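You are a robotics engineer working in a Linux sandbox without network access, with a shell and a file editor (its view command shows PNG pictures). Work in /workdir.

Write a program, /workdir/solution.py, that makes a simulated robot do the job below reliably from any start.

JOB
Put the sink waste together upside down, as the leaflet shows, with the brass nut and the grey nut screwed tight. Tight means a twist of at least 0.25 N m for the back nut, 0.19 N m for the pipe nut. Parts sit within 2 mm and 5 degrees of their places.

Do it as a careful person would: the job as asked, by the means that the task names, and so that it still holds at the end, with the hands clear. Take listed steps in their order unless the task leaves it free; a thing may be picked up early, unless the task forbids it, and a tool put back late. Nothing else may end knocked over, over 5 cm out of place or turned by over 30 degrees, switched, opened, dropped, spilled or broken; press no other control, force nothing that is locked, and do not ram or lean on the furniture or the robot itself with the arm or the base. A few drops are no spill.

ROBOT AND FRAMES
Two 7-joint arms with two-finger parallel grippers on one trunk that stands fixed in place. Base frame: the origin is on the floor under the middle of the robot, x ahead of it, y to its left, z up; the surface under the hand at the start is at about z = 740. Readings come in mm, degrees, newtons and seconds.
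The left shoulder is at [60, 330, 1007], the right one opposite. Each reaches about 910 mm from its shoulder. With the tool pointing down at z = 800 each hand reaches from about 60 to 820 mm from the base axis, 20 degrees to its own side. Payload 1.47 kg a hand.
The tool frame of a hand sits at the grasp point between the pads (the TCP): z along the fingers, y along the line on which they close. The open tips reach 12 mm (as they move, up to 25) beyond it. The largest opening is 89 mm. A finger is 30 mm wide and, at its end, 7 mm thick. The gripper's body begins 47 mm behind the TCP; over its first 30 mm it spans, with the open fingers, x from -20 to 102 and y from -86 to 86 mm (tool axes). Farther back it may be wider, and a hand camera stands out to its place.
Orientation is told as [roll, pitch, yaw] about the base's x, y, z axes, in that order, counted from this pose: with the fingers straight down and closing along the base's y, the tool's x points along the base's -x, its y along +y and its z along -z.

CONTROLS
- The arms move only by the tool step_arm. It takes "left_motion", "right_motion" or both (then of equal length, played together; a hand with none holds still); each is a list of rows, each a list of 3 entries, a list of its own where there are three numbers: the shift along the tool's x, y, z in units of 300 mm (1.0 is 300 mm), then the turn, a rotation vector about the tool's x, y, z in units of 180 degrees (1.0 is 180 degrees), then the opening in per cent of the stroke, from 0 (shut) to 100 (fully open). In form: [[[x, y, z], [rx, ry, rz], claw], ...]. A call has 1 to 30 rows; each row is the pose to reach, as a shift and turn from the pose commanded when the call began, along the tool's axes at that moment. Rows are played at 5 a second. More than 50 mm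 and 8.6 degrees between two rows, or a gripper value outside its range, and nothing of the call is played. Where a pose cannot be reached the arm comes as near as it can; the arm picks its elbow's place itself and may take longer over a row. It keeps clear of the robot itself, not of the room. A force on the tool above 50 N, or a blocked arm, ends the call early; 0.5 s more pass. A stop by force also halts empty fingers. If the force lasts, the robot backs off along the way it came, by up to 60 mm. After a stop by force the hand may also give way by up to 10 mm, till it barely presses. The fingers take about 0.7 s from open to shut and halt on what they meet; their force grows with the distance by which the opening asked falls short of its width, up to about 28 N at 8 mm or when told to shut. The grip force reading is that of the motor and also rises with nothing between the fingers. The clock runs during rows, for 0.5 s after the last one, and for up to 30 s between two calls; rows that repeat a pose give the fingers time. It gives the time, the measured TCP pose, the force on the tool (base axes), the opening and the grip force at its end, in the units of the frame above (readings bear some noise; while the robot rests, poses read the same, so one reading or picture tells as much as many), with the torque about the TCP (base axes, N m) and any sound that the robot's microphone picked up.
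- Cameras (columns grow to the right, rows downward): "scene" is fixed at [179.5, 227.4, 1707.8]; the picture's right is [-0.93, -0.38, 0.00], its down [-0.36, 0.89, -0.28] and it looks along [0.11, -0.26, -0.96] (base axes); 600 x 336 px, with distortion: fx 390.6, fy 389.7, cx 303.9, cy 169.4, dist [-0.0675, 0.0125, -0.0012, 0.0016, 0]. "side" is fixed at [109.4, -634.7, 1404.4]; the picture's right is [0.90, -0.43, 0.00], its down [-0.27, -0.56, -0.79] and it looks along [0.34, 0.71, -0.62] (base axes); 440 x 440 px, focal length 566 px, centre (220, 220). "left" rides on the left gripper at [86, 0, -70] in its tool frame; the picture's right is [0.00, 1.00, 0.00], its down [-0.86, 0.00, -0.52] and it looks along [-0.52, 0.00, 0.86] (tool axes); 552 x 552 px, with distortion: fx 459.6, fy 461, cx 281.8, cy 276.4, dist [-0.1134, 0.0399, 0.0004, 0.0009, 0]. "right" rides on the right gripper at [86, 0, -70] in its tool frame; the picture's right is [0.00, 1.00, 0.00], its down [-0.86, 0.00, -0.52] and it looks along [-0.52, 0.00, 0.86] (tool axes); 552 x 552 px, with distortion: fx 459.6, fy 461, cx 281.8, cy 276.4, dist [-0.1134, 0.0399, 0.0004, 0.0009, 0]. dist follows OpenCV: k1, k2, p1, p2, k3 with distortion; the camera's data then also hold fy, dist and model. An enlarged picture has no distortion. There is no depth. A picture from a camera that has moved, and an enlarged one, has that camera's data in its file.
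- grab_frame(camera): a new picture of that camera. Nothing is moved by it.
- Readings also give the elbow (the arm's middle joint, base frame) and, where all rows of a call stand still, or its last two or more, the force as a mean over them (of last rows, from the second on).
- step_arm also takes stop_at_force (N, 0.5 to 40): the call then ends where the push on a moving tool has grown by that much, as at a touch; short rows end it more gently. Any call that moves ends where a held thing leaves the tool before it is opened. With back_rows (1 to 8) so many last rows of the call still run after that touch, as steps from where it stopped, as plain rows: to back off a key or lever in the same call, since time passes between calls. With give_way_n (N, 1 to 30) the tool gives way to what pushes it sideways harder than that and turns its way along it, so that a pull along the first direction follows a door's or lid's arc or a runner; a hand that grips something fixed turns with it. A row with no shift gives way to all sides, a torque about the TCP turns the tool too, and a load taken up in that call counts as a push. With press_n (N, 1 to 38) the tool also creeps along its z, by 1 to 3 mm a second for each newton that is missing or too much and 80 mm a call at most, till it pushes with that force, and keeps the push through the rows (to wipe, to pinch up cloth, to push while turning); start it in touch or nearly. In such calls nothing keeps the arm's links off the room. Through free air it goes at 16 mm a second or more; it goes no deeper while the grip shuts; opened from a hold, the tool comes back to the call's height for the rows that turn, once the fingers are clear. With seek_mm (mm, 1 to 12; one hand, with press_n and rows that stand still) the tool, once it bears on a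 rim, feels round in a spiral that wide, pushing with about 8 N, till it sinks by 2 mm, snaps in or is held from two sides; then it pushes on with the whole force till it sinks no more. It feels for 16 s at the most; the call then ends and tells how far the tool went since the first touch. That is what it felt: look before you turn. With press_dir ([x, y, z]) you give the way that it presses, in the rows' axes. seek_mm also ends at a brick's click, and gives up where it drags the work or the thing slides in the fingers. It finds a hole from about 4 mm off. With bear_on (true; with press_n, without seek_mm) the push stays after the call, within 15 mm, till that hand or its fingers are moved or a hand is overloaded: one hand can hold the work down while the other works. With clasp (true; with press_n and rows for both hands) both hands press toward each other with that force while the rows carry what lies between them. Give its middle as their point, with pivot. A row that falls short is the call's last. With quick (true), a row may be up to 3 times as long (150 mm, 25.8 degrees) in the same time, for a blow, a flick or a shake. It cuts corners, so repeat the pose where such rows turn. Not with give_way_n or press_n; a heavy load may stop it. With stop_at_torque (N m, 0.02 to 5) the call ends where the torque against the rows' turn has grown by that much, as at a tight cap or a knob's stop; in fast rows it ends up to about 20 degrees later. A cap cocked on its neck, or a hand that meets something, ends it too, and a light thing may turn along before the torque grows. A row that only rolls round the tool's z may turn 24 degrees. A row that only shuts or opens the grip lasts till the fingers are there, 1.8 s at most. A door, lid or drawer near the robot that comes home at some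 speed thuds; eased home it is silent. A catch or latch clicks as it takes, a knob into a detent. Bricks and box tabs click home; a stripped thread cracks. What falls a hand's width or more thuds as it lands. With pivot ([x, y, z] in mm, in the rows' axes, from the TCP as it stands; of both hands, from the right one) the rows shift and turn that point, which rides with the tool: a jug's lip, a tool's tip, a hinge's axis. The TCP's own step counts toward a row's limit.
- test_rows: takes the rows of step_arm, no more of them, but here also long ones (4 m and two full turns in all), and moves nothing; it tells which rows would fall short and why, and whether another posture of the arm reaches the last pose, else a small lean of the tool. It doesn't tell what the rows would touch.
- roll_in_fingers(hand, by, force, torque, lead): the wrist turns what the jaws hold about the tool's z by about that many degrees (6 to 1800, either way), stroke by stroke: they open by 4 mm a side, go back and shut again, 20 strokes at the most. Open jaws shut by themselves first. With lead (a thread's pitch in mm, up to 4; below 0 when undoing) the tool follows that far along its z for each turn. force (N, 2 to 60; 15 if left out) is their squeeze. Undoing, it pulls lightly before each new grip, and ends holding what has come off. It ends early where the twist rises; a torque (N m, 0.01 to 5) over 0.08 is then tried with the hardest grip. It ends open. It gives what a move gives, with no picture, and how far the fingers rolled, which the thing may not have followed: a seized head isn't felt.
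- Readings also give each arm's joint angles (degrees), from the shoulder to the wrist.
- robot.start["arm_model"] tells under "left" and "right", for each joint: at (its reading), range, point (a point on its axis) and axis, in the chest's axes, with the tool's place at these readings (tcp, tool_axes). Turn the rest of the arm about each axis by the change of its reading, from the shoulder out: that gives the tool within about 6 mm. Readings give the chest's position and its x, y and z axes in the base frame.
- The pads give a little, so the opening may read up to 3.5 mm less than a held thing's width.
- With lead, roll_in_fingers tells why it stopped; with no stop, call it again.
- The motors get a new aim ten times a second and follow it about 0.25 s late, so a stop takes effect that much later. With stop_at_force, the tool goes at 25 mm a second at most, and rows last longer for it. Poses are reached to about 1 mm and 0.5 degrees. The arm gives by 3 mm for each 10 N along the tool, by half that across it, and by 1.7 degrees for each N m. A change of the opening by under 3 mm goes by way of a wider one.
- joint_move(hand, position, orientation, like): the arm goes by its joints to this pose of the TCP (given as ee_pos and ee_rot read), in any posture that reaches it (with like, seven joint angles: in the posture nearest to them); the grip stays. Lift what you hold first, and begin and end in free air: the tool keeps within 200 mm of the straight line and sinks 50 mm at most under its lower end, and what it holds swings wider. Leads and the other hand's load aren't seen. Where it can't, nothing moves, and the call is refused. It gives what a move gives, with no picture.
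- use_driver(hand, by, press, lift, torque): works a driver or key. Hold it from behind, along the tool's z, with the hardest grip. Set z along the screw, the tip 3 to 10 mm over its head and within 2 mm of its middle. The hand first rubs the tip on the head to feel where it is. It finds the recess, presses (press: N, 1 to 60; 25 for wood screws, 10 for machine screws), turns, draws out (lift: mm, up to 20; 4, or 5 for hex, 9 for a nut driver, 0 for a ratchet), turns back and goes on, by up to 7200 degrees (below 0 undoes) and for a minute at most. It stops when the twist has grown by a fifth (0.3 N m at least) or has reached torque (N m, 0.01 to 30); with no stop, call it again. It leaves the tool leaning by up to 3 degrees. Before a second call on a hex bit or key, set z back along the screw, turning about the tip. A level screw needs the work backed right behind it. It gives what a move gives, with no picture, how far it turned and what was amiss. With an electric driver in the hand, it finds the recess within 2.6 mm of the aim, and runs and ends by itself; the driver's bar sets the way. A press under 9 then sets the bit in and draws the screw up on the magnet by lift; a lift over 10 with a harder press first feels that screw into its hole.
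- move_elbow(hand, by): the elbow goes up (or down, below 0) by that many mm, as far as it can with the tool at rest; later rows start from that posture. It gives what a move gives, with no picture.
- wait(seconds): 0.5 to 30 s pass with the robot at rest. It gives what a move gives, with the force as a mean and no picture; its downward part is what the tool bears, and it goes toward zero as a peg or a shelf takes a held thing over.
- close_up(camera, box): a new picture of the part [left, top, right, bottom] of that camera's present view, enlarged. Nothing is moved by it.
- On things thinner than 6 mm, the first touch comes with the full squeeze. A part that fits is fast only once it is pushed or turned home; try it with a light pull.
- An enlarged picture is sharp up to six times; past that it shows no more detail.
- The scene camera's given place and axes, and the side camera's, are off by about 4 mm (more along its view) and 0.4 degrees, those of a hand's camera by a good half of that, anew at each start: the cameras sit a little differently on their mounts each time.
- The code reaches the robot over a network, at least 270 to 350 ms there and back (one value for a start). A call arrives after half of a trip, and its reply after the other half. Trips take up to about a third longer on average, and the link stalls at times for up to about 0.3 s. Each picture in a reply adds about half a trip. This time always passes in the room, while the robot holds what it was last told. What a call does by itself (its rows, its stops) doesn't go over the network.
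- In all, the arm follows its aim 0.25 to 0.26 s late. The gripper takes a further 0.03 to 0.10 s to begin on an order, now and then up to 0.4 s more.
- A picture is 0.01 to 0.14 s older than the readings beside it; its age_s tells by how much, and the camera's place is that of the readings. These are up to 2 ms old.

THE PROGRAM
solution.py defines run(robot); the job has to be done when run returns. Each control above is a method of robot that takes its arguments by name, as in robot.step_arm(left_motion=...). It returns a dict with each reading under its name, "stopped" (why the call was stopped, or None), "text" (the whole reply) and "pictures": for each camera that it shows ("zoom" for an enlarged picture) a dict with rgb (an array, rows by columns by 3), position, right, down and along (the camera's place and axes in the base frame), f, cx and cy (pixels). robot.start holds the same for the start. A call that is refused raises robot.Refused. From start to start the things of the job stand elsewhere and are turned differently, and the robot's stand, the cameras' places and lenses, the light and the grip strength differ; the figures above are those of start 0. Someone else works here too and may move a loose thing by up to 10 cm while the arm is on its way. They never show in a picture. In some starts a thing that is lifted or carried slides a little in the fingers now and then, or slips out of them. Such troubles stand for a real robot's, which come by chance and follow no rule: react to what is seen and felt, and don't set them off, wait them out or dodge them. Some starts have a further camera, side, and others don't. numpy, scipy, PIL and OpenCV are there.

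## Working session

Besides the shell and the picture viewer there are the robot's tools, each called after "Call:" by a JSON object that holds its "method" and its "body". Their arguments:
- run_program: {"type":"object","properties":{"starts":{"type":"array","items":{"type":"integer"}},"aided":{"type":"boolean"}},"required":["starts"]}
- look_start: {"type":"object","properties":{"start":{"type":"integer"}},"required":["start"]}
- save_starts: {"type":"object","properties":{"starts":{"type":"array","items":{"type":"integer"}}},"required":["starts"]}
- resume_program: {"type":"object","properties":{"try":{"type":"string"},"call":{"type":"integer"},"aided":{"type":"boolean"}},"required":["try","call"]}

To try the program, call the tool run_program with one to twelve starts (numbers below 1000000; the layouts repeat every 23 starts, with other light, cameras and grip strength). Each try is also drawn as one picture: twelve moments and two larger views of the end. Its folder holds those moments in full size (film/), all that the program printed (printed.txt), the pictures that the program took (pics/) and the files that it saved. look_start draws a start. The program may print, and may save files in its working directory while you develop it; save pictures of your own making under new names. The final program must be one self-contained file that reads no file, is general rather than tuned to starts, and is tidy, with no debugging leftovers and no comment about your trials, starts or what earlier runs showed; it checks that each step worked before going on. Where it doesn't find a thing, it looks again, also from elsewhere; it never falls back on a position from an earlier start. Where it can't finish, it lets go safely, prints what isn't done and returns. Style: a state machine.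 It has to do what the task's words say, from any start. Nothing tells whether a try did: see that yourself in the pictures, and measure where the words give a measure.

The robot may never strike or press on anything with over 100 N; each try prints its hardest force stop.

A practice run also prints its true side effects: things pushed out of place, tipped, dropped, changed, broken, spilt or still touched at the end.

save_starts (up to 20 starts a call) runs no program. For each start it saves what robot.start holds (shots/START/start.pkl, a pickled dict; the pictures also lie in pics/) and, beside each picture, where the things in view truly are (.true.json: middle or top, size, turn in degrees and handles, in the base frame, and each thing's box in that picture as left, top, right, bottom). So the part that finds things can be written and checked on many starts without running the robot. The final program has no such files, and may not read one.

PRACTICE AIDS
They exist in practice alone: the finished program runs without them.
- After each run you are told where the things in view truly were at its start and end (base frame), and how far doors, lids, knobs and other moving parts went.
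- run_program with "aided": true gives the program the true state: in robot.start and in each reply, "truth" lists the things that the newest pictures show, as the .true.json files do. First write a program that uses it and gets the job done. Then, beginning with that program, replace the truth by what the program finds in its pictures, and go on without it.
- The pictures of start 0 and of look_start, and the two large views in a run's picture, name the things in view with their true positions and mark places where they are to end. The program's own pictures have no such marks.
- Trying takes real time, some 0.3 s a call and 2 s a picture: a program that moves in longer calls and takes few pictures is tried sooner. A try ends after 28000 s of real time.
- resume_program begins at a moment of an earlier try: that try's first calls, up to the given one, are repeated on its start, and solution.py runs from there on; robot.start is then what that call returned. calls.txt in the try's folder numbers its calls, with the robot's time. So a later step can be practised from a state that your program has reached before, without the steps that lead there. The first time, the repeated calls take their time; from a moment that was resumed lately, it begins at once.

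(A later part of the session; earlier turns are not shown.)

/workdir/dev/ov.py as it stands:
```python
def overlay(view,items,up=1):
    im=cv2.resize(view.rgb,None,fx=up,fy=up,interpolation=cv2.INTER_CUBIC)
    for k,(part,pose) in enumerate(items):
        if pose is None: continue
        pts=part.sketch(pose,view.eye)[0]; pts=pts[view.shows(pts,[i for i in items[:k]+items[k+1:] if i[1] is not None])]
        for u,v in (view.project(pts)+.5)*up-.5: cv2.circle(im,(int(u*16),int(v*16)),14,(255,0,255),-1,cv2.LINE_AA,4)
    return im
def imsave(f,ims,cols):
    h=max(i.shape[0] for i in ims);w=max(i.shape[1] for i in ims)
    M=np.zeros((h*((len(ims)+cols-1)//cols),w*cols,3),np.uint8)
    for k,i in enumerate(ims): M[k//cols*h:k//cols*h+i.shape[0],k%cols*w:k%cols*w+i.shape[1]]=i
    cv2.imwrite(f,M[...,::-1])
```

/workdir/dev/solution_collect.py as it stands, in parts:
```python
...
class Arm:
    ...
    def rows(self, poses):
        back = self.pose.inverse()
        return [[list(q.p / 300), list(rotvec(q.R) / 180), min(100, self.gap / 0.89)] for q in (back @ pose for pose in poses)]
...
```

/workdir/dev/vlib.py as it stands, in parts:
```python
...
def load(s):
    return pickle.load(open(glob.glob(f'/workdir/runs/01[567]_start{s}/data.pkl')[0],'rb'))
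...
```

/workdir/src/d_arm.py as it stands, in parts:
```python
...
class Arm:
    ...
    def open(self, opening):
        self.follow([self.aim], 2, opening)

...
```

```bash
cd /workdir; short(){ sed -E "s/\['the joints allow[^]]*\]//; s/'stops so far[^']*'//; s/'The joints allow[^']*'//; s/'[^']*joints allow a turn[^']*'//" | cut -c1-300; }; awk '/STATE reach_nut pipe/{f=1} f{print} /STATE check_nut pipe/{if(f)exit}' runs/026_start79/printed.txt | short
```

```text
STATE reach_nut pipe nut t595.7 cpu107
      l step_4 t598.8 [401.2, -38.0, 963.7] [-0.1, 0.1, 60.0] F [-0.36, 0.1, -0.18] T [-0.03, -0.02, -0.04] g 89.0 0.0 q [36, 6, 11, 110, -1, 63, -71]  ["left joints allow a turn about the tool's z of: [100.0, -250.0]", ] 
      l joint0 t601.0 [408.5, 42.4, 969.1] [0.1, 43.1, 100.3] F [0.0, -0.6, -0.5] T [-0.02, 0.02, 0.01] g 89.0 0.1 q [29, -17, 0, 144, 59, 37, -94]  [] 
      l step_4 t602.6 [408.0, 42.2, 918.5] [0.1, 43.0, 100.1] F [-0.2, -0.3, 0.5] T [0.05, 0.01, -0.03] g 68.7 0.0 q [31, -10, 0, 146, 69, 33, -106]  ["left joints allow a turn about the tool's z of: [70.0, -280.0]", ] 
      l step_3 t605.6 [407.9, 43.5, 870.0] [0.1, 43.0, 100.1] F [-0.9, 0.6, 0.8] T [0.0, 0.02, -0.01] g 68.7 0.0 q [32, -3, 0, 146, 81, 31, -119]  ["left joints allow a turn about the tool's z of: [50.0, -290.0]", ] {'stop_at_force': 10}
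    SEE v61 tail pipe 0.83 [418.8 -10.9 843.4] tilt 0.0 err [ 0.8 -0.9  0.4] tilt 0
      l step_7 t608.4 [418.7, -2.6, 855.0] [0.1, 43.0, 100.1] F [0.6, -0.3, 0.9] T [0.01, -0.01, 0.02] g 68.7 0.0 q [35, 4, 2, 139, 87, 27, -121]  ["left joints allow a turn about the tool's z of: [50.0, -290.0]", ] 
      l step_10 t611.2 [416.0, 0.3, 817.8] [0.1, 43.0, 100.1] F [0.3, 0.4, 0.1] T [0.0, -0.02, -0.02] g 68.7 0.1 q [34, 10, 2, 138, 96, 27, -131]  ["left joints allow a turn about the tool's z of: [40.0, -300.0]", ] {'stop_at_force': 6}
STATE screw pipe nut t611.2 cpu107
      l step_14 t615.2 [429.7, -9.8, 817.3] [0.1, 43.2, 10.1] F [-3.3, 1.6, 10.1] T [0.04, 0.06, 0.0] g 52.6 27.8 q [29, 42, 0, 84, 25, 88, -148]  ["left joints allow a turn about the tool's z of: [30.0, -340.0]", ] {'stop_at_torque': 0.1}
      l step_15 t619.2 [417.6, -0.9, 819.7] [-0.1, 42.9, 100.0] F [0.5, -0.1, -0.3] T [-0.01, 0.01, 0.01] g 68.7 0.0 q [33, 10, 3, 138, 95, 27, -130]  ["left joints allow a turn about the tool's z of: [40.0, -300.0]", ] 
      l step_14 t623.2 [430.5, -10.1, 818.9] [-0.1, 43.3, 10.0] F [-2.0, 0.4, 14.3] T [0.13, 0.19, 0.04] g 52.5 28.0 q [29, 43, 1, 83, 25, 88, -148]  ["left joints allow a turn about the tool's z of: [30.0, -340.0]", ] {'stop_at_torque': 0.1}
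      l step_15 t627.3 [416.4, -0.6, 818.1] [0.0, 43.0, 100.1] F [0.5, 0.1, -0.4] T [0.02, 0.0, -0.01] g 69.2 0.0 q [32, 10, 4, 138, 96, 26, -131]  ["left joints allow a turn about the tool's z of: [40.0, -300.0]", ] 
      l step_14 t631.2 [430.7, -9.8, 819.0] [-0.3, 43.2, 9.8] F [-1.4, 0.3, 13.5] T [0.16, 0.16, 0.04] g 52.6 27.8 q [30, 42, 0, 83, 26, 89, -149]  ["left joints allow a turn about the tool's z of: [30.0, -340.0]", ] {'stop_at_torque': 0.1}
      l step_15 t635.2 [417.0, -1.2, 816.7] [0.0, 43.0, 99.7] F [-0.6, 0.3, 0.3] T [-0.02, 0.02, 0.02] g 68.6 0.0 q [32, 10, 4, 138, 95, 27, -131]  ["left joints allow a turn about the tool's z of: [40.0, -300.0]", ] 
      l step_14 t639.0 [429.1, -8.8, 816.3] [0.0, 43.2, 10.1] F [-1.8, 1.9, 9.5] T [0.11, 0.07, 0.01] g 52.3 27.7 q [29, 42, 1, 84, 25, 88, -148]  ["left joints allow a turn about the tool's z of: [30.0, -340.0]", ] {'stop_at_torque': 0.1}
      l step_15 t643.2 [417.5, -1.4, 817.1] [0.1, 43.1, 100.0] F [0.6, 0.6, -0.5] T [0.0, 0.01, -0.01] g 68.8 0.0 q [32, 10, 4, 138, 95, 27, -131]  ["left joints allow a turn about the tool's z of: [40.0, -300.0]", ] 
      l step_14 t647.2 [430.0, -10.2, 816.8] [0.0, 43.3, 9.9] F [-2.6, 1.1, 12.2] T [0.1, 0.15, 0.01] g 52.5 27.9 q [29, 43, 1, 83, 25, 88, -148]  ["left joints allow a turn about the tool's z of: [30.0, -340.0]", ] {'stop_at_torque': 0.1}
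      l step_15 t651.2 [416.9, -0.9, 817.6] [-0.2, 43.0, 100.1] F [-0.1, 1.0, 0.0] T [-0.02, -0.02, -0.02] g 68.7 0.0 q [32, 10, 4, 138, 96, 26, -131]  ["left joints allow a turn about the tool's z of: [40.0, -300.0]", ] 
      l step_14 t655.3 [430.0, -9.7, 817.0] [-0.2, 43.2, 9.8] F [-2.8, 2.0, 15.4] T [0.01, 0.35, 0.01] g 52.5 27.9 q [28, 42, 1, 84, 25, 88, -148]  ["left joints allow a turn about the tool's z of: [30.0, -340.0]", ] {'stop_at_torque': 0.1}
      l step_15 t659.7 [417.5, -0.5, 816.5] [0.0, 43.1, 100.0] F [0.5, -1.0, -0.7] T [-0.01, 0.02, 0.02] g 68.6 0.0 q [32, 10, 5, 138, 96, 27, -131]  ["left joints allow a turn about the tool's z of: [40.0, -300.0]", ] 
      l step_14 t663.7 [430.2, -9.8, 815.9] [-0.1, 43.2, 10.0] F [-1.4, 1.7, 11.9] T [0.05, 0.24, -0.01] g 52.5 28.1 q [30, 43, 0, 84, 26, 88, -149]  ["left joints allow a turn about the tool's z of: [30.0, -340.0]", ] {'stop_at_torque': 0.1}
      l step_15 t667.7 [417.1, -0.8, 815.7] [0.2, 43.1, 99.9] F [0.9, 0.8, 0.7] T [0.0, 0.01, -0.01] g 68.7 0.1 q [31, 11, 5, 138, 95, 27, -131]  ["left joints allow a turn about the tool's z of: [40.0, -300.0]", ] 
      l step_14 t671.5 [430.5, -9.8, 815.0] [0.2, 43.3, 10.2] F [-1.0, 2.3, 12.7] T [0.09, 0.17, 0.0] g 52.7 27.5 q [28, 43, 1, 83, 25, 88, -148]  ["left joints allow a turn about the tool's z of: [30.0, -340.0]", ] {'stop_at_torque': 0.1}
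      l step_15 t675.5 [416.6, -0.2, 815.3] [-0.2, 43.1, 99.9] F [-0.1, -0.5, 0.1] T [-0.02, 0.02, -0.01] g 68.9 0.1 q [32, 11, 5, 138, 96, 26, -132]  ["left joints allow a turn about the tool's z of: [40.0, -300.0]", ] 
      l step_14 t679.6 [430.1, -9.7, 814.9] [-0.3, 43.3, 9.9] F [-2.7, 2.1, 14.2] T [0.09, 0.19, -0.03] g 52.6 27.8 q [28, 43, 1, 84, 25, 88, -148]  ["left joints allow a turn about the tool's z of: [30.0, -340.0]", ] {'stop_at_torque': 0.1}
      l step_15 t683.8 [417.0, -1.0, 814.8] [-0.1, 42.9, 99.9] F [0.5, -0.6, 0.6] T [0.0, 0.0, -0.01] g 68.9 0.0 q [31, 11, 5, 138, 96, 26, -131]  ["left joints allow a turn about the tool's z of: [40.0, -300.0]", ] 
      l step_14 t687.8 [429.7, -9.9, 814.2] [-0.1, 43.2, 9.8] F [-4.3, 2.1, 12.9] T [0.09, 0.03, 0.03] g 52.2 27.5 q [28, 43, 2, 84, 25, 88, -148]  ["left joints allow a turn about the tool's z of: [30.0, -340.0]", ] {'stop_at_torque': 0.1}
      l step_15 t691.8 [417.2, -0.4, 813.8] [0.1, 42.9, 100.1] F [0.0, 0.2, 0.0] T [-0.02, 0.01, 0.04] g 68.8 0.0 q [32, 11, 5, 138, 96, 26, -131]  ["left joints allow a turn about the tool's z of: [40.0, -300.0]", ] 
      l step_14 t695.8 [430.5, -10.0, 813.5] [0.0, 43.2, 9.8] F [-2.5, 2.3, 14.0] T [0.11, 0.15, 0.01] g 52.7 28.0 q [28, 43, 1, 83, 25, 88, -148]  ["left joints allow a turn about the tool's z of: [30.0, -340.0]", ] {'stop_at_torque': 0.1}
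      l step_15 t699.8 [416.4, -0.4, 814.0] [-0.1, 43.1, 99.9] F [-0.1, -0.1, -0.7] T [-0.03, -0.01, 0.03] g 68.9 0.0 q [31, 11, 5, 138, 97, 26, -132]  ["left joints allow a turn about the tool's z of: [40.0, -300.0]", ] 
      l step_14 t703.8 [430.8, -10.1, 813.3] [-0.2, 43.3, 9.8] F [-0.5, 0.9, 15.9] T [0.21, 0.1, 0.02] g 52.2 27.5 q [28, 43, 2, 83, 25, 88, -148]  ["left joints allow a turn about the tool's z of: [30.0, -340.0]", ] {'stop_at_torque': 0.1}
      l step_15 t707.8 [417.2, -0.6, 813.1] [0.2, 43.1, 100.1] F [0.6, 0.2, -0.3] T [-0.01, -0.01, 0.01] g 68.8 0.0 q [31, 11, 6, 138, 96, 27, -132]  ["left joints allow a turn about the tool's z of: [40.0, -300.0]", ] 
      l step_14 t711.8 [430.6, -9.9, 812.4] [0.1, 43.2, 10.3] F [-1.1, 1.5, 13.0] T [0.03, 0.31, -0.02] g 52.2 27.9 q [28, 43, 2, 84, 24, 87, -148]  ["left joints allow a turn about the tool's z of: [30.0, -340.0]", ] {'stop_at_torque': 0.1}
      l step_15 t715.9 [417.4, -0.7, 812.7] [-0.2, 42.9, 100.0] F [0.0, -0.5, -0.8] T [-0.02, 0.0, 0.01] g 69.0 0.0 q [31, 11, 6, 138, 97, 26, -132]  ["left joints allow a turn about the tool's z of: [40.0, -300.0]", ] 
      l step_14 t719.7 [430.9, -9.8, 812.0] [-0.2, 43.1, 10.0] F [1.1, -0.5, 11.8] T [0.0, 0.31, 0.08] g 52.6 28.1 q [28, 43, 2, 84, 25, 87, -148]  ["left joints allow a turn about the tool's z of: [30.0, -340.0]", ] {'stop_at_torque': 0.1}
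      l step_15 t723.7 [417.4, -0.3, 811.8] [0.1, 42.9, 100.2] F [0.2, -0.3, -0.6] T [-0.01, -0.02, 0.01] g 68.7 0.0 q [31, 11, 6, 137, 96, 26, -132]  ["left joints allow a turn about the tool's z of: [40.0, -300.0]", ] 
      l step_14 t727.8 [430.7, -9.6, 811.1] [0.1, 43.3, 10.2] F [-2.6, 2.9, 15.0] T [0.15, 0.14, 0.02] g 52.3 27.8 q [28, 43, 2, 84, 24, 87, -148]  ["left joints allow a turn about the tool's z of: [30.0, -340.0]", ] {'stop_at_torque': 0.1}
      l step_15 t731.8 [417.0, -0.6, 810.4] [0.2, 42.9, 100.0] F [0.3, -0.3, 0.3] T [0.0, -0.03, -0.04] g 69.0 0.1 q [30, 11, 6, 137, 96, 26, -132]  ["left joints allow a turn about the tool's z of: [40.0, -300.0]", ] 
      l step_14 t735.6 [430.6, -10.0, 809.7] [0.0, 43.3, 10.2] F [-0.8, 0.1, 12.4] T [0.18, 0.14, 0.01] g 52.3 27.1 q [28, 43, 2, 84, 24, 87, -148]  ["left joints allow a turn about the tool's z of: [30.0, -340.0]", ] {'stop_at_torque': 0.1}
      l step_15 t739.6 [417.4, 0.4, 810.9] [0.2, 42.9, 100.3] F [0.0, -0.6, 0.3] T [0.02, -0.02, 0.04] g 68.9 0.1 q [30, 11, 6, 138, 97, 26, -132]  ["left joints allow a turn about the tool's z of: [40.0, -300.0]", ] 
      l step_14 t742.6 [425.2, -3.6, 810.6] [0.1, 43.5, 63.7] F [0.9, 0.3, -0.2] T [-0.01, 0.03, 0.01] g 53.0 27.5 q [27, 21, 0, 122, 58, 53, -133] stopped in row 9 (left hand): the torque grew by the amount asked; the commanded pose is now the measured one ["left joints allow a turn about the tool'
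      l step_9 t745.4 [416.5, -1.6, 809.4] [0.0, 42.7, 99.9] F [0.2, 0.7, -0.2] T [0.0, -0.01, 0.0] g 68.7 0.2 q [31, 12, 5, 137, 97, 26, -132]  ["left joints allow a turn about the tool's z of: [40.0, -300.0]", ] 
STATE ladder pipe nut 745.4
    REL start pipe nut (121.0, [418.0, -13.0, 796.0]) 178.0 rel 57.0 {'tail pipe': -137.0, 'back nut': -12.0, 'parts board': -90.0}
      l step_3 t747.5 [416.5, -1.7, 809.5] [0.1, 42.8, 99.9] F [0.12, 0.2, 0.05] T [0.01, 0.0, 0.01] g 53.7 28.1 q [31, 12, 5, 137, 97, 26, -132]  ["left joints allow a turn about the tool's z of: [40.0, -300.0]", ] 
      l step_22 t750.3 [420.8, -3.5, 809.2] [-0.3, 43.9, 92.6] F [-0.2, 1.2, -0.2] T [-0.01, 0.05, -0.05] g 53.7 27.8 q [29, 13, 4, 135, 89, 32, -133] stopped in row 10 (left hand): the torque grew by the amount asked; the commanded pose is now the measured one ["left joints allow a turn about the t
      l step_5 t752.3 [417.9, -1.4, 809.9] [0.4, 42.8, 99.8] F [-0.2, 0.3, -1.0] T [0.0, -0.05, -0.01] g 68.9 0.1 q [31, 12, 5, 137, 96, 27, -132]  ["left joints allow a turn about the tool's z of: [40.0, -300.0]", ] 
    REL grip thr 0.16 reached True turned 7 pipe nut (114.0, [419.0, -13.0, 796.0]) 175.0 rel 61.0 {'tail pipe': -140.0, 'back nut': -15.0, 'parts board': -90.0}
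      l step_3 t754.5 [417.7, -1.3, 810.0] [0.4, 42.8, 100.2] F [0.18, 0.18, 0.06] T [-0.04, 0.12, -0.03] g 52.9 27.6 q [31, 12, 5, 137, 96, 26, -132]  ["left joints allow a turn about the tool's z of: [40.0, -300.0]", ] 
      l step_22 t757.4 [421.6, -3.8, 809.3] [-0.1, 43.9, 93.4] F [-0.5, 1.6, 0.5] T [0.05, 0.02, 0.02] g 52.9 27.2 q [29, 13, 4, 135, 89, 32, -133] stopped in row 9 (left hand): the torque grew by the amount asked; the commanded pose is now the measured one ["left joints allow a turn about the tool'
      l step_5 t759.4 [417.2, -1.4, 810.4] [0.1, 43.2, 100.3] F [0.2, -0.1, 0.4] T [0.04, -0.02, 0.02] g 69.1 0.1 q [31, 12, 6, 137, 98, 26, -133]  ["left joints allow a turn about the tool's z of: [40.0, -310.0]", ] 
    REL grip thr 0.23 reached True turned 6 pipe nut (107.0, [420.0, -14.0, 796.0]) 169.0 rel 62.0 {'tail pipe': -146.0, 'back nut': -20.0, 'parts board': -90.0}
      l step_3 t761.7 [417.3, -1.4, 810.5] [0.1, 43.2, 100.3] F [-0.17, 0.08, 0.03] T [-0.02, 0.02, -0.01] g 53.3 27.8 q [31, 12, 6, 137, 97, 26, -133]  ["left joints allow a turn about the tool's z of: [40.0, -310.0]", ] 
      l step_22 t767.6 [427.0, -5.4, 808.0] [-0.8, 43.9, 65.7] F [0.5, 1.1, 1.3] T [0.06, 0.01, 0.01] g 52.5 26.5 q [25, 21, 1, 123, 61, 51, -134] stopped in row 20 (left hand): the torque grew by the amount asked; the commanded pose is now the measured one ["left joints allow a turn about the tool'
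      l step_9 t770.4 [418.0, -0.9, 810.2] [0.0, 43.0, 100.0] F [-0.7, -0.9, 0.1] T [0.02, 0.02, -0.01] g 68.7 0.0 q [30, 12, 7, 137, 97, 26, -133]  ["left joints allow a turn about the tool's z of: [40.0, -300.0]", ] 
    REL grip thr 0.3 reached True turned 34 pipe nut (77.0, [418.0, -14.0, 796.0]) 145.0 rel 68.0 {'tail pipe': -171.0, 'back nut': -45.0, 'parts board': -90.0}
      l step_5 t772.7 [418.0, -4.9, 841.0] [0.0, 43.0, 99.9] F [-0.2, 0.7, -0.2] T [-0.02, 0.02, 0.04] g 68.7 0.0 q [30, 7, 7, 138, 90, 26, -124]  ["left joints allow a turn about the tool's z of: [50.0, -300.0]", ] 
      l step_3 t774.5 [418.4, -5.2, 840.9] [0.0, 43.0, 99.9] F [0.17, 0.1, -0.02] T [0.01, 0.0, 0.04] g 37.3 0.0 q [30, 7, 7, 138, 90, 26, -124]  ["left joints allow a turn about the tool's z of: [50.0, -300.0]", ] 
      l step_3 t775.9 [417.5, -6.0, 839.7] [0.0, 43.0, 100.0] F [-0.1, -0.5, 0.1] T [0.0, 0.02, -0.01] g 36.8 0.2 q [30, 7, 7, 138, 91, 26, -125]  ["left joints allow a turn about the tool's z of: [50.0, -300.0]", ] 
      l step_7 t777.6 [418.1, -6.1, 837.6] [0.0, 43.0, 99.9] F [0.1, 0.2, 0.1] T [0.0, -0.03, 0.02] g 37.3 0.3 q [30, 8, 7, 138, 91, 26, -125] stopped in row 5 (left hand): the force on the tool changed by as much as was asked; the commanded pose now lies on the rows z of: [50.0, -300.0]", ] {'stop_
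      l step_22 t781.6 [423.9, -12.1, 837.6] [-0.4, 44.6, 81.9] F [-0.8, 1.5, 2.3] T [0.06, 0.08, -0.05] g 35.3 0.6 q [26, 12, 5, 132, 73, 41, -127] stopped in row 14 (left hand): the torque grew by the amount asked; the commanded pose is now the measured one ["left joints allow a turn about the too
      l step_7 t784.0 [418.1, -6.0, 839.7] [0.0, 43.0, 100.0] F [-0.5, 0.5, 0.4] T [-0.02, 0.01, 0.01] g 69.2 0.0 q [29, 7, 8, 138, 90, 26, -125]  ["left joints allow a turn about the tool's z of: [50.0, -300.0]", ] 
    REL top thr 0.3 reached True turned 18 pipe nut (73.0, [421.0, -16.0, 796.0]) 143.0 rel 70.0 {'tail pipe': -172.0, 'back nut': -46.0, 'parts board': -90.0}
      l step_2 t785.7 [418.4, -6.0, 839.8] [-0.1, 43.0, 99.9] F [-0.11, 0.04, 0.26] T [0.01, -0.02, -0.01] g 69.2 0.0 q [29, 7, 8, 138, 90, 26, -125]  ["left joints allow a turn about the tool's z of: [50.0, -300.0]", ] 
      l step_3 t787.3 [418.4, -5.9, 839.8] [-0.1, 43.0, 99.9] F [0.15, -0.27, -0.08] T [0.02, 0.01, -0.02] g 37.2 0.0 q [29, 7, 8, 138, 90, 26, -125]  ["left joints allow a turn about the tool's z of: [50.0, -300.0]", ] 
      l step_3 t788.7 [417.6, -6.6, 840.0] [-0.1, 43.0, 99.9] F [0.1, -0.7, -0.4] T [0.03, -0.01, -0.03] g 37.2 0.0 q [30, 7, 8, 138, 91, 26, -125]  ["left joints allow a turn about the tool's z of: [50.0, -300.0]", ] 
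      l step_7 t790.7 [418.2, -4.9, 837.4] [0.0, 43.0, 99.9] F [0.6, 0.8, 0.0] T [0.02, 0.0, 0.01] g 37.2 0.0 q [29, 7, 8, 138, 91, 26, -125] stopped in row 6 (left hand): the force on the tool changed by as much as was asked; the commanded pose now lies on the rows z of: [50.0, -300.0]", ] {'stop_a
      l step_22 t797.5 [425.5, -12.8, 836.6] [-1.2, 44.2, 54.6] F [-4.8, -2.7, 35.3] T [-0.18, 0.58, 0.37] g 38.0 3.9 q [23, 22, 3, 117, 51, 59, -132]  ["left joints allow a turn about the tool's z of: [40.0, -310.0]", ] {'press_n': 35.0, 'stop_at_torque': 0.42}
      l step_10 t800.5 [415.2, 0.7, 821.1] [-0.4, 41.3, 99.1] F [-0.6, 0.4, -0.2] T [0.01, -0.05, 0.01] g 68.6 0.0 q [28, 9, 9, 138, 91, 25, -127]  ["left joints allow a turn about the tool's z of: [40.0, -300.0]", ] 
    REL top thr 0.42 reached False turned 44 pipe nut (85.0, [421.0, -5.0, 796.0]) 155.0 rel 70.0 {'tail pipe': -161.0, 'back nut': -35.0, 'parts board': -90.0}
STATE check pipe nut t800.5 cpu108
      l step_7 t803.5 [416.1, -1.5, 947.5] [-0.4, 41.3, 99.1] F [-0.12, -0.15, 0.32] T [-0.01, 0.02, 0.01] g 68.6 0.1 q [27, -8, 8, 139, 62, 32, -94]  ["left joints allow a turn about the tool's z of: [80.0, -270.0]", ] 
      l joint0 t805.7 [385.5, -11.0, 963.0] [-0.3, 0.1, 0.0] F [-0.1, -0.2, -0.5] T [-0.01, -0.06, -0.01] g 68.6 0.1 q [31, 0, 15, 117, 0, 62, -133]  [] 
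      l step_4 t807.3 [385.2, -10.4, 931.3] [-0.3, 0.1, 0.1] F [1.0, -0.3, 0.6] T [0.01, 0.01, -0.01] g 88.6 0.0 q [31, 2, 15, 120, 0, 57, -133]  ["left joints allow a turn about the tool's z of: [40.0, -300.0]", ] 
STATE check_nut pipe nut t807.3 cpu108
```

```bash
cd /workdir; cat > dev/short.sh <<'EOF'
#!/bin/sh
sed -E "s/\[\"(left|right) joints allow[^\"]*\",? ?//; s/'stops so far[^']*'//; s/stopped in row ([0-9]+) \((left|right) hand\): /STOP\1 /; s/; the commanded pose is now the measured one//; s/; the commanded pose now lies on the rows.*z of: \[[^]]*\]\",?//; s/the torque grew by the amount asked/TORQUE/; s/the force on the tool changed by as much as was asked/TOUCH/" | cut -c1-${1:-260}
EOF
chmod +x dev/short.sh; awk '/STATE approach cone/{f=1} f{print}' runs/026_start82/printed.txt | dev/short.sh | head -70
```

```text
STATE approach cone seal t918.0 cpu107
      l step_8 t923.7 [366.9, -177.8, 914.5] [0.2, 0.1, 75.1] F [-0.5, 0.6, 0.1] T [-0.02, -0.01, 0.01] g 58.3 0.1 q [54, 26, 5, 90, -2, 63, -44]  ] 
      l step_5 t929.2 [369.6, -177.2, 802.8] [0.2, 0.1, 75.1] F [-0.3, 0.7, -0.1] T [-0.03, -0.03, -0.02] g 58.3 0.2 q [53, 34, 5, 96, -4, 48, -43]  ] {'stop_at_force': 10}
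      l step_3 t930.7 [367.5, -178.9, 805.4] [0.2, 0.1, 75.1] F [0.11, -0.14, -0.15] T [0.0, -0.01, 0.01] g 58.3 0.1 q [53, 34, 5, 96, -4, 49, -43]  ] 
    SEE v73 cone seal 0.82 [ 369.  -179.1  755.3] tilt 0.5 err [-1.  -0.1  0.3] tilt 0
STATE grasp cone seal t930.7 cpu109
      l step_4 t933.2 [368.2, -178.9, 794.7] [-0.3, -0.1, 75.1] F [0.4, 0.4, -0.5] T [0.02, -0.04, 0.0] g 58.3 0.0 q [54, 35, 5, 96, -4, 47, -43]  ] 
      l step_7 t935.5 [370.0, -179.4, 773.0] [0.2, 0.1, 74.6] F [-0.3, -0.2, -1.0] T [0.02, 0.01, 0.02] g 58.3 0.1 q [53, 38, 5, 96, -4, 45, -43]  ] {'stop_at_force': 6}
      l step_3 t937.2 [369.9, -179.5, 773.2] [0.2, 0.1, 74.6] F [-0.03, -0.01, -0.2] T [0.01, -0.03, 0.0] g 41.7 27.8 q [53, 38, 5, 96, -4, 45, -43]  ] 
STATE align cone seal t937.2 cpu109
      l step_13 t941.2 [358.2, -23.0, 941.3] [0.4, 0.1, 59.8] F [-0.1, -0.1, 0.6] T [0.01, -0.03, 0.04] g 41.7 27.7 q [42, 0, 7, 120, 0, 59, -70]  ] 
      l step_3 t942.7 [357.9, -21.6, 935.0] [0.4, 0.1, 59.8] F [-0.11, -0.09, -0.16] T [-0.01, -0.01, -0.02] g 41.7 27.7 q [42, 0, 7, 121, 0, 58, -70]  ] 
    SEE v74 cone seal 0.90 [357.  -20.9 917.5] tilt 0.5 err [-1.   0.1  0.5] tilt 0
    SEE v74 tail pipe 0.76 [358.  -20.3 843.8] tilt 0.2 err [-1.   0.7  0.8] tilt 0
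STATE insert cone seal t942.7 cpu110
      l step_4 t945.3 [358.7, -22.1, 918.3] [0.4, 0.8, 59.8] F [0.4, -0.1, 0.1] T [0.0, -0.03, -0.01] g 41.7 27.3 q [41, 1, 7, 123, 0, 55, -71]  ] 
      l step_27 t951.6 [358.3, -20.4, 856.6] [0.7, 0.5, 59.8] F [0.3, -0.4, 0.2] T [0.0, 0.02, -0.02] g 41.7 27.7 q [41, 7, 7, 127, 0, 45, -70]  ] {'stop_at_force': 7}
      l step_3 t953.2 [358.3, -20.4, 856.6] [0.7, 0.4, 59.8] F [-0.27, -0.24, -0.26] T [0.02, -0.01, 0.05] g 57.7 0.1 q [41, 7, 7, 127, 0, 45, -70]  ] 
STATE check cone seal t953.2 cpu110
      l step_9 t956.7 [339.9, -49.9, 943.8] [0.2, 0.2, 59.9] F [0.02, -0.03, 0.23] T [0.03, -0.04, -0.03] g 88.3 0.0 q [43, 1, 10, 118, 0, 59, -66]  ] 
      l step_3 t958.2 [340.7, -48.7, 947.9] [0.2, 0.2, 59.9] F [-0.26, 0.0, 0.08] T [-0.01, 0.01, -0.02] g 88.3 0.2 q [42, 1, 10, 118, 0, 60, -66]  ] 
    SEE v75 cone seal 0.82 [357.5 -20.9 823.6] tilt 4.4 err [-1.5  0.1  1.6] tilt 4
STATE approach cone seal t958.2 cpu110
Setback: there is no way to take the cone seal
STATE recover cone seal t958.2 cpu111
STATE find_stack cone seal t958.2 cpu111
      l step_7 t962.6 [360.7, 23.4, 973.6] [-0.2, 30.8, 89.9] F [0.2, 0.7, -0.2] T [0.0, -0.01, 0.01] g 88.3 0.1 q [42, -19, -5, 143, 34, 42, -76]  ] 
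    SEE v77 back nut 0.06 [358.6 -20.3 768.6] tilt 0.0 err [-0.4  0.7  1.6] tilt 0
    SEE v78 back nut 0.19 [359.1 -20.3 769.1] tilt 0.0 err [0.1 0.7 2.1] tilt 0
      l step_7 t967.4 [311.5, 172.7, 972.2] [0.2, 31.0, 60.3] F [-0.3, 0.0, -0.8] T [-0.02, 0.0, 0.01] g 88.3 0.2 q [36, -31, -23, 146, 19, 71, -109]  ] 
      l step_3 t969.0 [309.8, 174.5, 974.6] [0.3, 31.0, 60.3] F [-0.4, 0.02, 0.07] T [0.01, -0.02, -0.01] g 88.3 0.0 q [36, -32, -23, 146, 18, 71, -109]  ] 
    SEE v80 back nut 0.72 [358.2 -19.  770.3] tilt 0.0 err [-0.8  2.   3.3] tilt 0
STATE check cone seal t969.0 cpu113
      l step_9 t973.6 [328.8, -35.8, 946.2] [0.2, 0.0, 29.9] F [0.1, 1.2, -0.2] T [-0.01, -0.01, -0.02] g 88.3 0.1 q [51, -1, 2, 122, 0, 59, -96]  ] 
    SEE v81 cone seal 0.71 [356.7 -20.3 825.9] tilt 0.7 err [-2.3  0.7  3.9] tilt 4
STATE approach cone seal t973.6 cpu114
Setback: there is no way to take the cone seal
STATE recover cone seal t973.6 cpu115
STATE find_stack cone seal t973.6 cpu115
      l step_5 t977.7 [387.1, 20.0, 975.1] [0.0, 31.0, 29.8] F [-0.7, 0.2, 1.2] T [0.03, -0.03, 0.0] g 88.3 0.1 q [38, 7, -8, 108, 27, 82, -129]  ] 
    SEE v83 back nut 0.81 [359.1 -20.7 771.2] tilt 0.0 err [0.1 0.3 4.2] tilt 0
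STATE check cone seal t977.7 cpu116
      l step_7 t982.0 [325.0, -17.8, 947.0] [-0.2, 0.1, -0.3] F [-0.7, -0.2, -0.5] T [0.01, 0.01, 0.0] g 88.3 0.1 q [49, -4, 3, 125, 0, 58, -128]  ] 
      l step_3 t983.5 [325.8, -20.3, 947.0] [-0.2, 0.1, -0.2] F [-0.28, -0.13, -0.13] T [-0.01, 0.02, 0.0] g 88.3 0.1 q [49, -4, 3, 125, 0, 59, -127]  ] 
    SEE v84 cone seal 0.74 [357.5 -20.2 823. ] tilt 3.9 err [-1.5  0.8  1. ] tilt 4
STATE approach cone seal t983.5 cpu116
Setback: there is no way to take the cone seal
STATE recover cone seal t983.5 cpu117
STATE find_stack cone seal t983.5 cpu117
      l step_13 t989.1 [364.8, -12.6, 973.1] [-0.2, 31.1, 89.8] F [0.6, 0.2, 0.1] T [-0.02, 0.0, -0.02] g 88.3 0.1 q [45, -14, -4, 138, 35, 39, -74]  ] 
    SEE v86 back nut 0.78 [359.1 -20.5 771.4] tilt 0.0 err [0.1 0.5 4.4] tilt 0
STATE check cone seal t989.1 cpu118
      l step_10 t993.7 [330.8, -38.5, 947.4] [0.0, 0.1, 30.0] F [-0.4, -0.1, 0.2] T [-0.03, -0.04, 0.01] g 88.3 0.1 q [50, -1, 3, 121, 0, 59, -96]  ] 
    SEE v87 cone seal 0.76 [357.2 -20.4 823.5] tilt 4.0 err [-1.8  0.6  1.5] tilt 4
STATE approach cone seal t993.7 cpu119
Setback: there is no way to take the cone seal
STATE recover cone seal t993.7 cpu119
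STATE find_stack cone seal t993.7 cpu119
      l step_5 t997.8 [440.4, -4.2, 974.5] [0.0, 30.6, 29.8] F [-0.4, 0.2, -0.2] T [0.03, -0.04, -0.02] g 88.3 0.0 q [33, 18, -5, 94, 27, 85, -128]  ] 
      l step_3 t999.3 [438.7, -3.6, 974.6] [0.2, 31.1, 29.9] F [-0.06, -0.24, -0.08] T [-0.02, 0.0, 0.03] g 88.3 0.1 q [33, 18, -5, 94, 27, 86, -128]  ] 
    SEE v89 back nut 0.79 [359.1 -20.9 767.2] tilt 0.0 err [0.1 0.1 0.2] tilt 0
STATE check cone seal t999.3 cpu120
      l joint0 t1006.7 [375.8, 7.6, 957.4] [0.1, 0.2, -120.1] F [0.2, -0.2, 1.1] T [-0.01, -0.01, -0.02] g 88.3 0.0 q [47, -2, -1, 121, 0, 61, 105]  [] 
TIME CAP
END t 1006.7 stack 8 tight 2
```

```bash
cd /workdir; for s in 76 79 90; do echo == $s; awk '/STATE screw back/{f=1} f{print; n++} n>3{exit}' runs/026_start$s/printed.txt | dev/short.sh; done; echo; echo grey 71;  awk '/STATE screw pipe/{f=1} f{print; n++} n>22{exit}' runs/026_start71/printed.txt | dev/short.sh
```

```text
== 76
STATE screw back nut t271.1 cpu82
      r step_19 t273.0 [431.2, 41.4, 794.6] [-0.1, 0.1, -10.3] F [0.1, -0.2, 0.6] T [0.03, 0.03, 0.0] g 61.1 27.8 q [41, 24, 3, 115, -2, 40, -123] STOP4 TORQUE ] {'stop_at_torque': 0.1}
      r step_5 t275.2 [431.2, 41.5, 794.6] [-0.1, 0.1, -10.3] F [0.1, -0.4, 0.0] T [-0.01, 0.01, -0.01] g 77.5 0.0 q [41, 24, 3, 115, -2, 40, -123]  ] 
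STATE ladder back nut 275.2
== 79
STATE screw back nut t257.9 cpu81
      r step_16 t259.7 [431.8, -8.9, 793.6] [-0.1, -0.1, -29.9] F [0.5, -0.2, 1.1] T [0.05, -0.08, 0.01] g 61.8 27.6 q [40, 19, 0, 123, 0, 37, -108] STOP3 TORQUE ] {'stop_at_torque': 0.1}
      r step_5 t261.7 [430.4, -9.3, 793.8] [-0.2, 0.1, -29.9] F [0.1, 0.4, 0.4] T [-0.02, -0.02, 0.02] g 78.3 0.0 q [39, 19, 1, 123, 0, 37, -108]  ] 
STATE ladder back nut 261.7
== 90
STATE screw back nut t284.2 cpu88
      l step_19 t285.5 [478.5, -11.0, 795.3] [0.3, -0.3, -110.2] F [0.1, -0.5, -0.2] T [0.03, -0.02, 0.02] g 62.1 27.9 q [39, 26, 0, 112, 0, 41, 108] STOP1 TORQUE ] {'stop_at_torque': 0.1}
      l step_5 t287.6 [479.7, -10.9, 794.2] [0.0, 0.1, -110.2] F [-0.5, 0.5, -0.9] T [0.01, 0.02, 0.0] g 78.3 0.1 q [39, 26, 0, 111, 0, 41, 108]  ] 
STATE ladder back nut 287.6

grey 71
STATE screw pipe nut t675.2 cpu93
      r step_9 t678.1 [364.4, -33.4, 818.4] [0.5, 43.8, -99.6] F [2.9, 0.7, 6.4] T [0.3, 0.04, -0.03] g 53.1 27.8 q [28, 1, 8, 150, 102, 28, -138]  ] {'stop_at_torque': 0.1}
      r step_10 t681.4 [374.1, -26.8, 819.6] [-0.2, 42.9, -10.4] F [-0.1, -0.3, -0.3] T [-0.02, 0.0, 0.02] g 69.0 0.1 q [26, 30, 4, 104, 24, 80, -150]  ] 
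      r step_9 t684.2 [364.5, -32.4, 818.7] [0.8, 43.9, -99.5] F [2.5, 1.1, 10.7] T [0.16, -0.14, -0.06] g 53.1 28.0 q [27, 1, 10, 150, 103, 28, -138]  ] {'stop_at_torque': 0.1}
      r step_10 t687.3 [373.4, -26.4, 818.3] [-0.3, 43.2, -10.3] F [0.3, 0.4, -0.4] T [0.0, -0.02, 0.01] g 68.7 0.0 q [25, 31, 5, 104, 24, 80, -150]  ] 
      r step_9 t690.3 [364.5, -32.7, 817.5] [0.6, 43.9, -99.8] F [2.3, 0.6, 8.4] T [0.23, 0.08, -0.03] g 53.2 27.7 q [26, 1, 11, 150, 103, 28, -138]  ] {'stop_at_torque': 0.1}
      r step_10 t693.4 [373.0, -26.9, 817.5] [0.2, 43.1, -9.9] F [0.6, -0.5, -0.4] T [0.03, 0.03, -0.02] g 68.5 0.1 q [25, 30, 5, 104, 24, 80, -150]  ] 
      r step_9 t695.3 [373.9, -27.0, 817.6] [0.1, 43.3, -11.8] F [-1.0, 0.6, 1.2] T [0.02, -0.03, -0.04] g 53.1 27.5 q [24, 30, 6, 105, 25, 79, -149] STOP5 TORQUE ] {'stop_at_torque': 0.1}
      r step_5 t697.3 [372.1, -26.1, 817.7] [0.0, 42.8, -10.2] F [0.1, 0.2, -0.2] T [0.01, 0.01, 0.01] g 69.0 0.0 q [24, 30, 6, 105, 24, 79, -150]  ] 
STATE ladder pipe nut 697.3
    REL start pipe nut (97.0, [363.0, -24.0, 804.0]) -130.0 rel 133.0 {'tail pipe': -160.0, 'back nut': -124.0, 'parts board': -90.0}
      r step_3 t699.7 [372.3, -26.0, 817.9] [0.1, 42.8, -10.2] F [-0.06, 0.06, 0.32] T [0.01, 0.0, -0.01] g 53.3 27.4 q [24, 30, 6, 105, 24, 79, -150]  ] 
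      r step_22 t706.6 [369.2, -31.4, 817.1] [0.2, 43.3, -54.5] F [-4.3, -3.5, 18.9] T [0.07, 0.1, 0.12] g 53.3 27.9 q [20, 14, 6, 131, 52, 56, -138]  ] {'press_n': 21.372, 'stop_at_torque': 0.16}
      r step_7 t709.0 [371.9, -27.4, 808.9] [-0.3, 42.9, -10.6] F [0.2, 0.3, -0.2] T [-0.02, -0.02, 0.02] g 68.5 0.1 q [22, 31, 8, 105, 22, 78, -149]  ] 
    REL grip thr 0.16 reached False turned 44 pipe nut (52.0, [364.0, -24.0, 804.0]) -131.0 rel 177.0 {'tail pipe': -160.0, 'back nut': -124.0, 'parts board': -90.0}
STATE screw pipe nut t709.0 cpu93
      r step_9 t712.6 [364.3, -34.7, 808.7] [0.3, 43.4, -100.5] F [2.5, -0.2, 11.7] T [0.27, 0.15, -0.02] g 53.2 27.4 q [21, 3, 16, 149, 105, 27, -140]  ] {'stop_at_torque': 0.1}
      r step_10 t715.7 [373.0, -27.9, 808.8] [-0.1, 42.7, -10.7] F [0.2, -0.6, 0.0] T [-0.01, 0.02, 0.02] g 69.1 0.0 q [22, 31, 9, 105, 22, 78, -149]  ] 
      r step_9 t718.7 [364.8, -34.7, 808.2] [0.3, 43.4, -100.2] F [1.7, 0.2, 11.2] T [0.28, 0.15, -0.07] g 53.2 27.6 q [21, 3, 16, 149, 105, 27, -140]  ] {'stop_at_torque': 0.1}
      r step_10 t721.8 [372.1, -28.1, 807.6] [-0.3, 42.7, -10.7] F [0.1, 0.1, -0.4] T [0.02, 0.02, 0.02] g 69.4 0.1 q [21, 31, 10, 105, 22, 77, -149]  ] 
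      r step_9 t724.8 [365.7, -34.5, 806.8] [0.3, 43.3, -100.5] F [3.0, 0.8, 11.2] T [0.09, 0.21, -0.04] g 52.6 27.2 q [19, 3, 17, 149, 105, 27, -141]  ] {'stop_at_torque': 0.1}
      r step_10 t727.9 [372.9, -28.1, 807.1] [-0.7, 42.9, -11.0] F [1.1, 0.2, 0.2] T [0.02, -0.02, 0.0] g 68.7 0.0 q [21, 32, 10, 105, 21, 78, -148]  ] 
      r step_9 t729.8 [373.7, -27.6, 807.2] [-0.3, 43.0, -12.7] F [-1.5, -0.1, 0.3] T [0.0, -0.13, -0.03] g 52.4 27.6 q [20, 31, 11, 106, 22, 77, -148] STOP5 TORQUE ] {'stop_at_torque': 0.1}
```

```bash
cd /workdir; ls runs/026_start82 | grep -v "^v" ; cat dev/vl.py; for s in 71 76 79; do awk '/STATE check trap/{f=1} f{print}' runs/026_start$s/printed.txt | grep SEE; done; python - <<'EOF'
import pickle
d=pickle.load(open('runs/026_start82/v075.pkl','rb'))
for k,v in d['truth'].items(): print(k,v)
EOF
```

```text
calls.txt
film
film.png
pics
printed.txt
solution.py
import glob,pickle,time,sys
exec(''.join(open(f).read() for f in sorted(glob.glob('/workdir/src/[a-f]_*.py'))))
exec(open('/workdir/dev/ov.py').read())
np.set_printoptions(precision=1,suppress=True,linewidth=200)
BYNAME={p.name:p for p in PARTS}
def loadv(run,n):
    d=pickle.load(open(f'/workdir/runs/{run}/v{n:03d}.pkl','rb')); v=View.__new__(View)
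    v.rgb=cv2.imdecode(d['rgb'],1); v.tones=np.sqrt(v.rgb.astype(np.float32)+4)*16
    v.camera=Pose(*d['camera']); v.hand=Pose(*d['hand']); v.fingers=d['fingers']; v.focal=d['focal']; v.centre=d['centre']; v.distortion=d['distortion']; v.plans={}
    v.truth=d['truth']; v.fits=[]
    try:
        f=open(f'/workdir/runs/{run}/v{n:03d}.fit','rb')
        while True: v.fits.append(pickle.load(f))
    except Exception: pass
    return v
def true_pose(v,part): return part.centred(np.array(v.truth[part.name]['centre'],float),UP)
    SEE v73 trap nut 0.80 [365.8 -24.4 821.1] tilt 0.4 err [-1.2 -0.4  2.1] tilt 0
    SEE v74 cone seal 0.89 [ 237.7 -210.2  746.9] tilt 0.4 err [-0.3 -0.2 -0.1] tilt 0
    SEE v75 cone seal 0.85 [367.2  -8.2 935.8] tilt 0.7 err [ 0.2 -0.2 -0.2] tilt 1
    SEE v75 tail pipe 0.76 [366.1 -23.9 843.2] tilt 0.4 err [0.1 0.1 0.2] tilt 0
    SEE v76 cone seal 0.85 [365.7 -23.6 821. ] tilt 0.7 err [-0.3  0.4  1. ] tilt 0
    SEE v71 trap nut 0.72 [409.2  23.3 820.8] tilt 0.6 err [2.2 0.3 1.8] tilt 0
    SEE v72 cone seal 0.74 [435.8 -79.1 755.3] tilt 0.3 err [ 0.8 -0.1  0.3] tilt 0
    SEE v73 cone seal 0.80 [405.7   8.9 937.7] tilt 0.9 err [ 0.7 -0.1 -0.3] tilt 1
    SEE v73 tail pipe 0.70 [408.9  22.7 843.7] tilt 0.6 err [0.9 0.7 0.7] tilt 0
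    SEE v74 cone seal 0.86 [408.6  23.7 821.4] tilt 0.6 err [1.6 1.7 1.4] tilt 0
    SEE v65 trap nut 0.83 [420.3  -6.3 820.6] tilt 0.1 err [-0.7 -1.3  1.6] tilt 0
    SEE v66 cone seal 0.90 [322.   12.7 752.6] tilt 16.5 err [ 1.  -0.3  0.6] tilt 16
    SEE v67 cone seal 0.93 [422.   -7.5 918.2] tilt 1.9 err [ 1.  -0.5  0.2] tilt 2
    SEE v67 tail pipe 0.81 [421.1  -5.5 843.5] tilt 0.1 err [ 1.1 -0.5  0.5] tilt 0
    SEE v68 cone seal 0.94 [419.8  -5.9 821.5] tilt 0.7 err [-0.2 -0.9  1.5] tilt 0
rubber washer {'name': 'rubber washer', 'centre': [360.0, -21.0, 753.0], 'size': [68.0, 68.0, 5.0], 'yaw': 131.0, 'tilt': 0, 'foot_top_z': [751.0, 756.0]}
fibre washer {'name': 'fibre washer', 'centre': [360.0, -21.0, 758.0], 'size': [68.0, 68.0, 4.0], 'yaw': 158.0, 'tilt': 0, 'foot_top_z': [756.0, 760.0]}
collar seal {'name': 'collar seal', 'centre': [359.0, -21.0, 794.0], 'size': [41.0, 41.0, 15.0], 'yaw': -40.0, 'tilt': 0, 'foot_top_z': [787.0, 802.0]}
tail pipe {'name': 'tail pipe', 'centre': [359.0, -21.0, 843.0], 'size': [41.0, 41.0, 95.0], 'yaw': -29.0, 'tilt': 0, 'foot_top_z': [796.0, 891.0]}
trap nut {'name': 'trap nut', 'centre': [359.0, -20.0, 819.0], 'size': [54.0, 54.0, 20.0], 'yaw': -77.0, 'tilt': 0, 'foot_top_z': [809.0, 829.0]}
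cone seal {'name': 'cone seal', 'centre': [359.0, -21.0, 822.0], 'size': [42.0, 42.0, 14.0], 'yaw': 21.0, 'tilt': 4, 'foot_top_z': [813.0, 831.0]}
back nut {'name': 'back nut', 'centre': [359.0, -21.0, 767.0], 'size': [68.0, 68.0, 15.0], 'yaw': 123.0, 'tilt': 0, 'foot_top_z': [760.0, 775.0]}
pipe nut {'name': 'pipe nut', 'centre': [359.0, -21.0, 796.0], 'size': [54.0, 54.0, 26.0], 'yaw': 145.0, 'tilt': 0, 'foot_top_z': [783.0, 809.0]}
sink waste {'name': 'sink waste', 'centre': [359.0, -21.0, 771.0], 'size': [74.0, 74.0, 46.0], 'yaw': 161.0, 'tilt': 0, 'foot_top_z': [748.0, 794.0]}
parts board {'name': 'parts board', 'centre': [382.0, -9.0, 748.0], 'size': [480.0, 200.0, 16.0], 'yaw': -90.0, 'tilt': 0, 'foot_top_z': [740.0, 756.0]}
divider {'name': 'divider', 'centre': [390.0, -640.0, 774.0], 'size': [198.0, 8.0, 56.0], 'yaw': 0.0, 'tilt': 0, 'foot_top_z': [746.0, 802.0]}
leaflet {'name': 'leaflet', 'centre': [652.0, -16.0, 873.0], 'size': [420.0, 193.0, 265.0], 'yaw': -97.0, 'tilt': 0, 'foot_top_z': [740.0, 1005.0]}
slotted block {'name': 'slotted block', 'centre': [390.0, -595.0, 749.0], 'size': [100.0, 120.0, 18.0], 'yaw': 0.0, 'tilt': 0, 'foot_top_z': [740.0, 758.0]}
linen tray {'name': 'linen tray', 'centre': [480.0, -390.0, 763.0], 'size': [216.0, 496.0, 46.0], 'yaw': -90.0, 'tilt': 0, 'foot_top_z': [740.0, 786.0]}
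```

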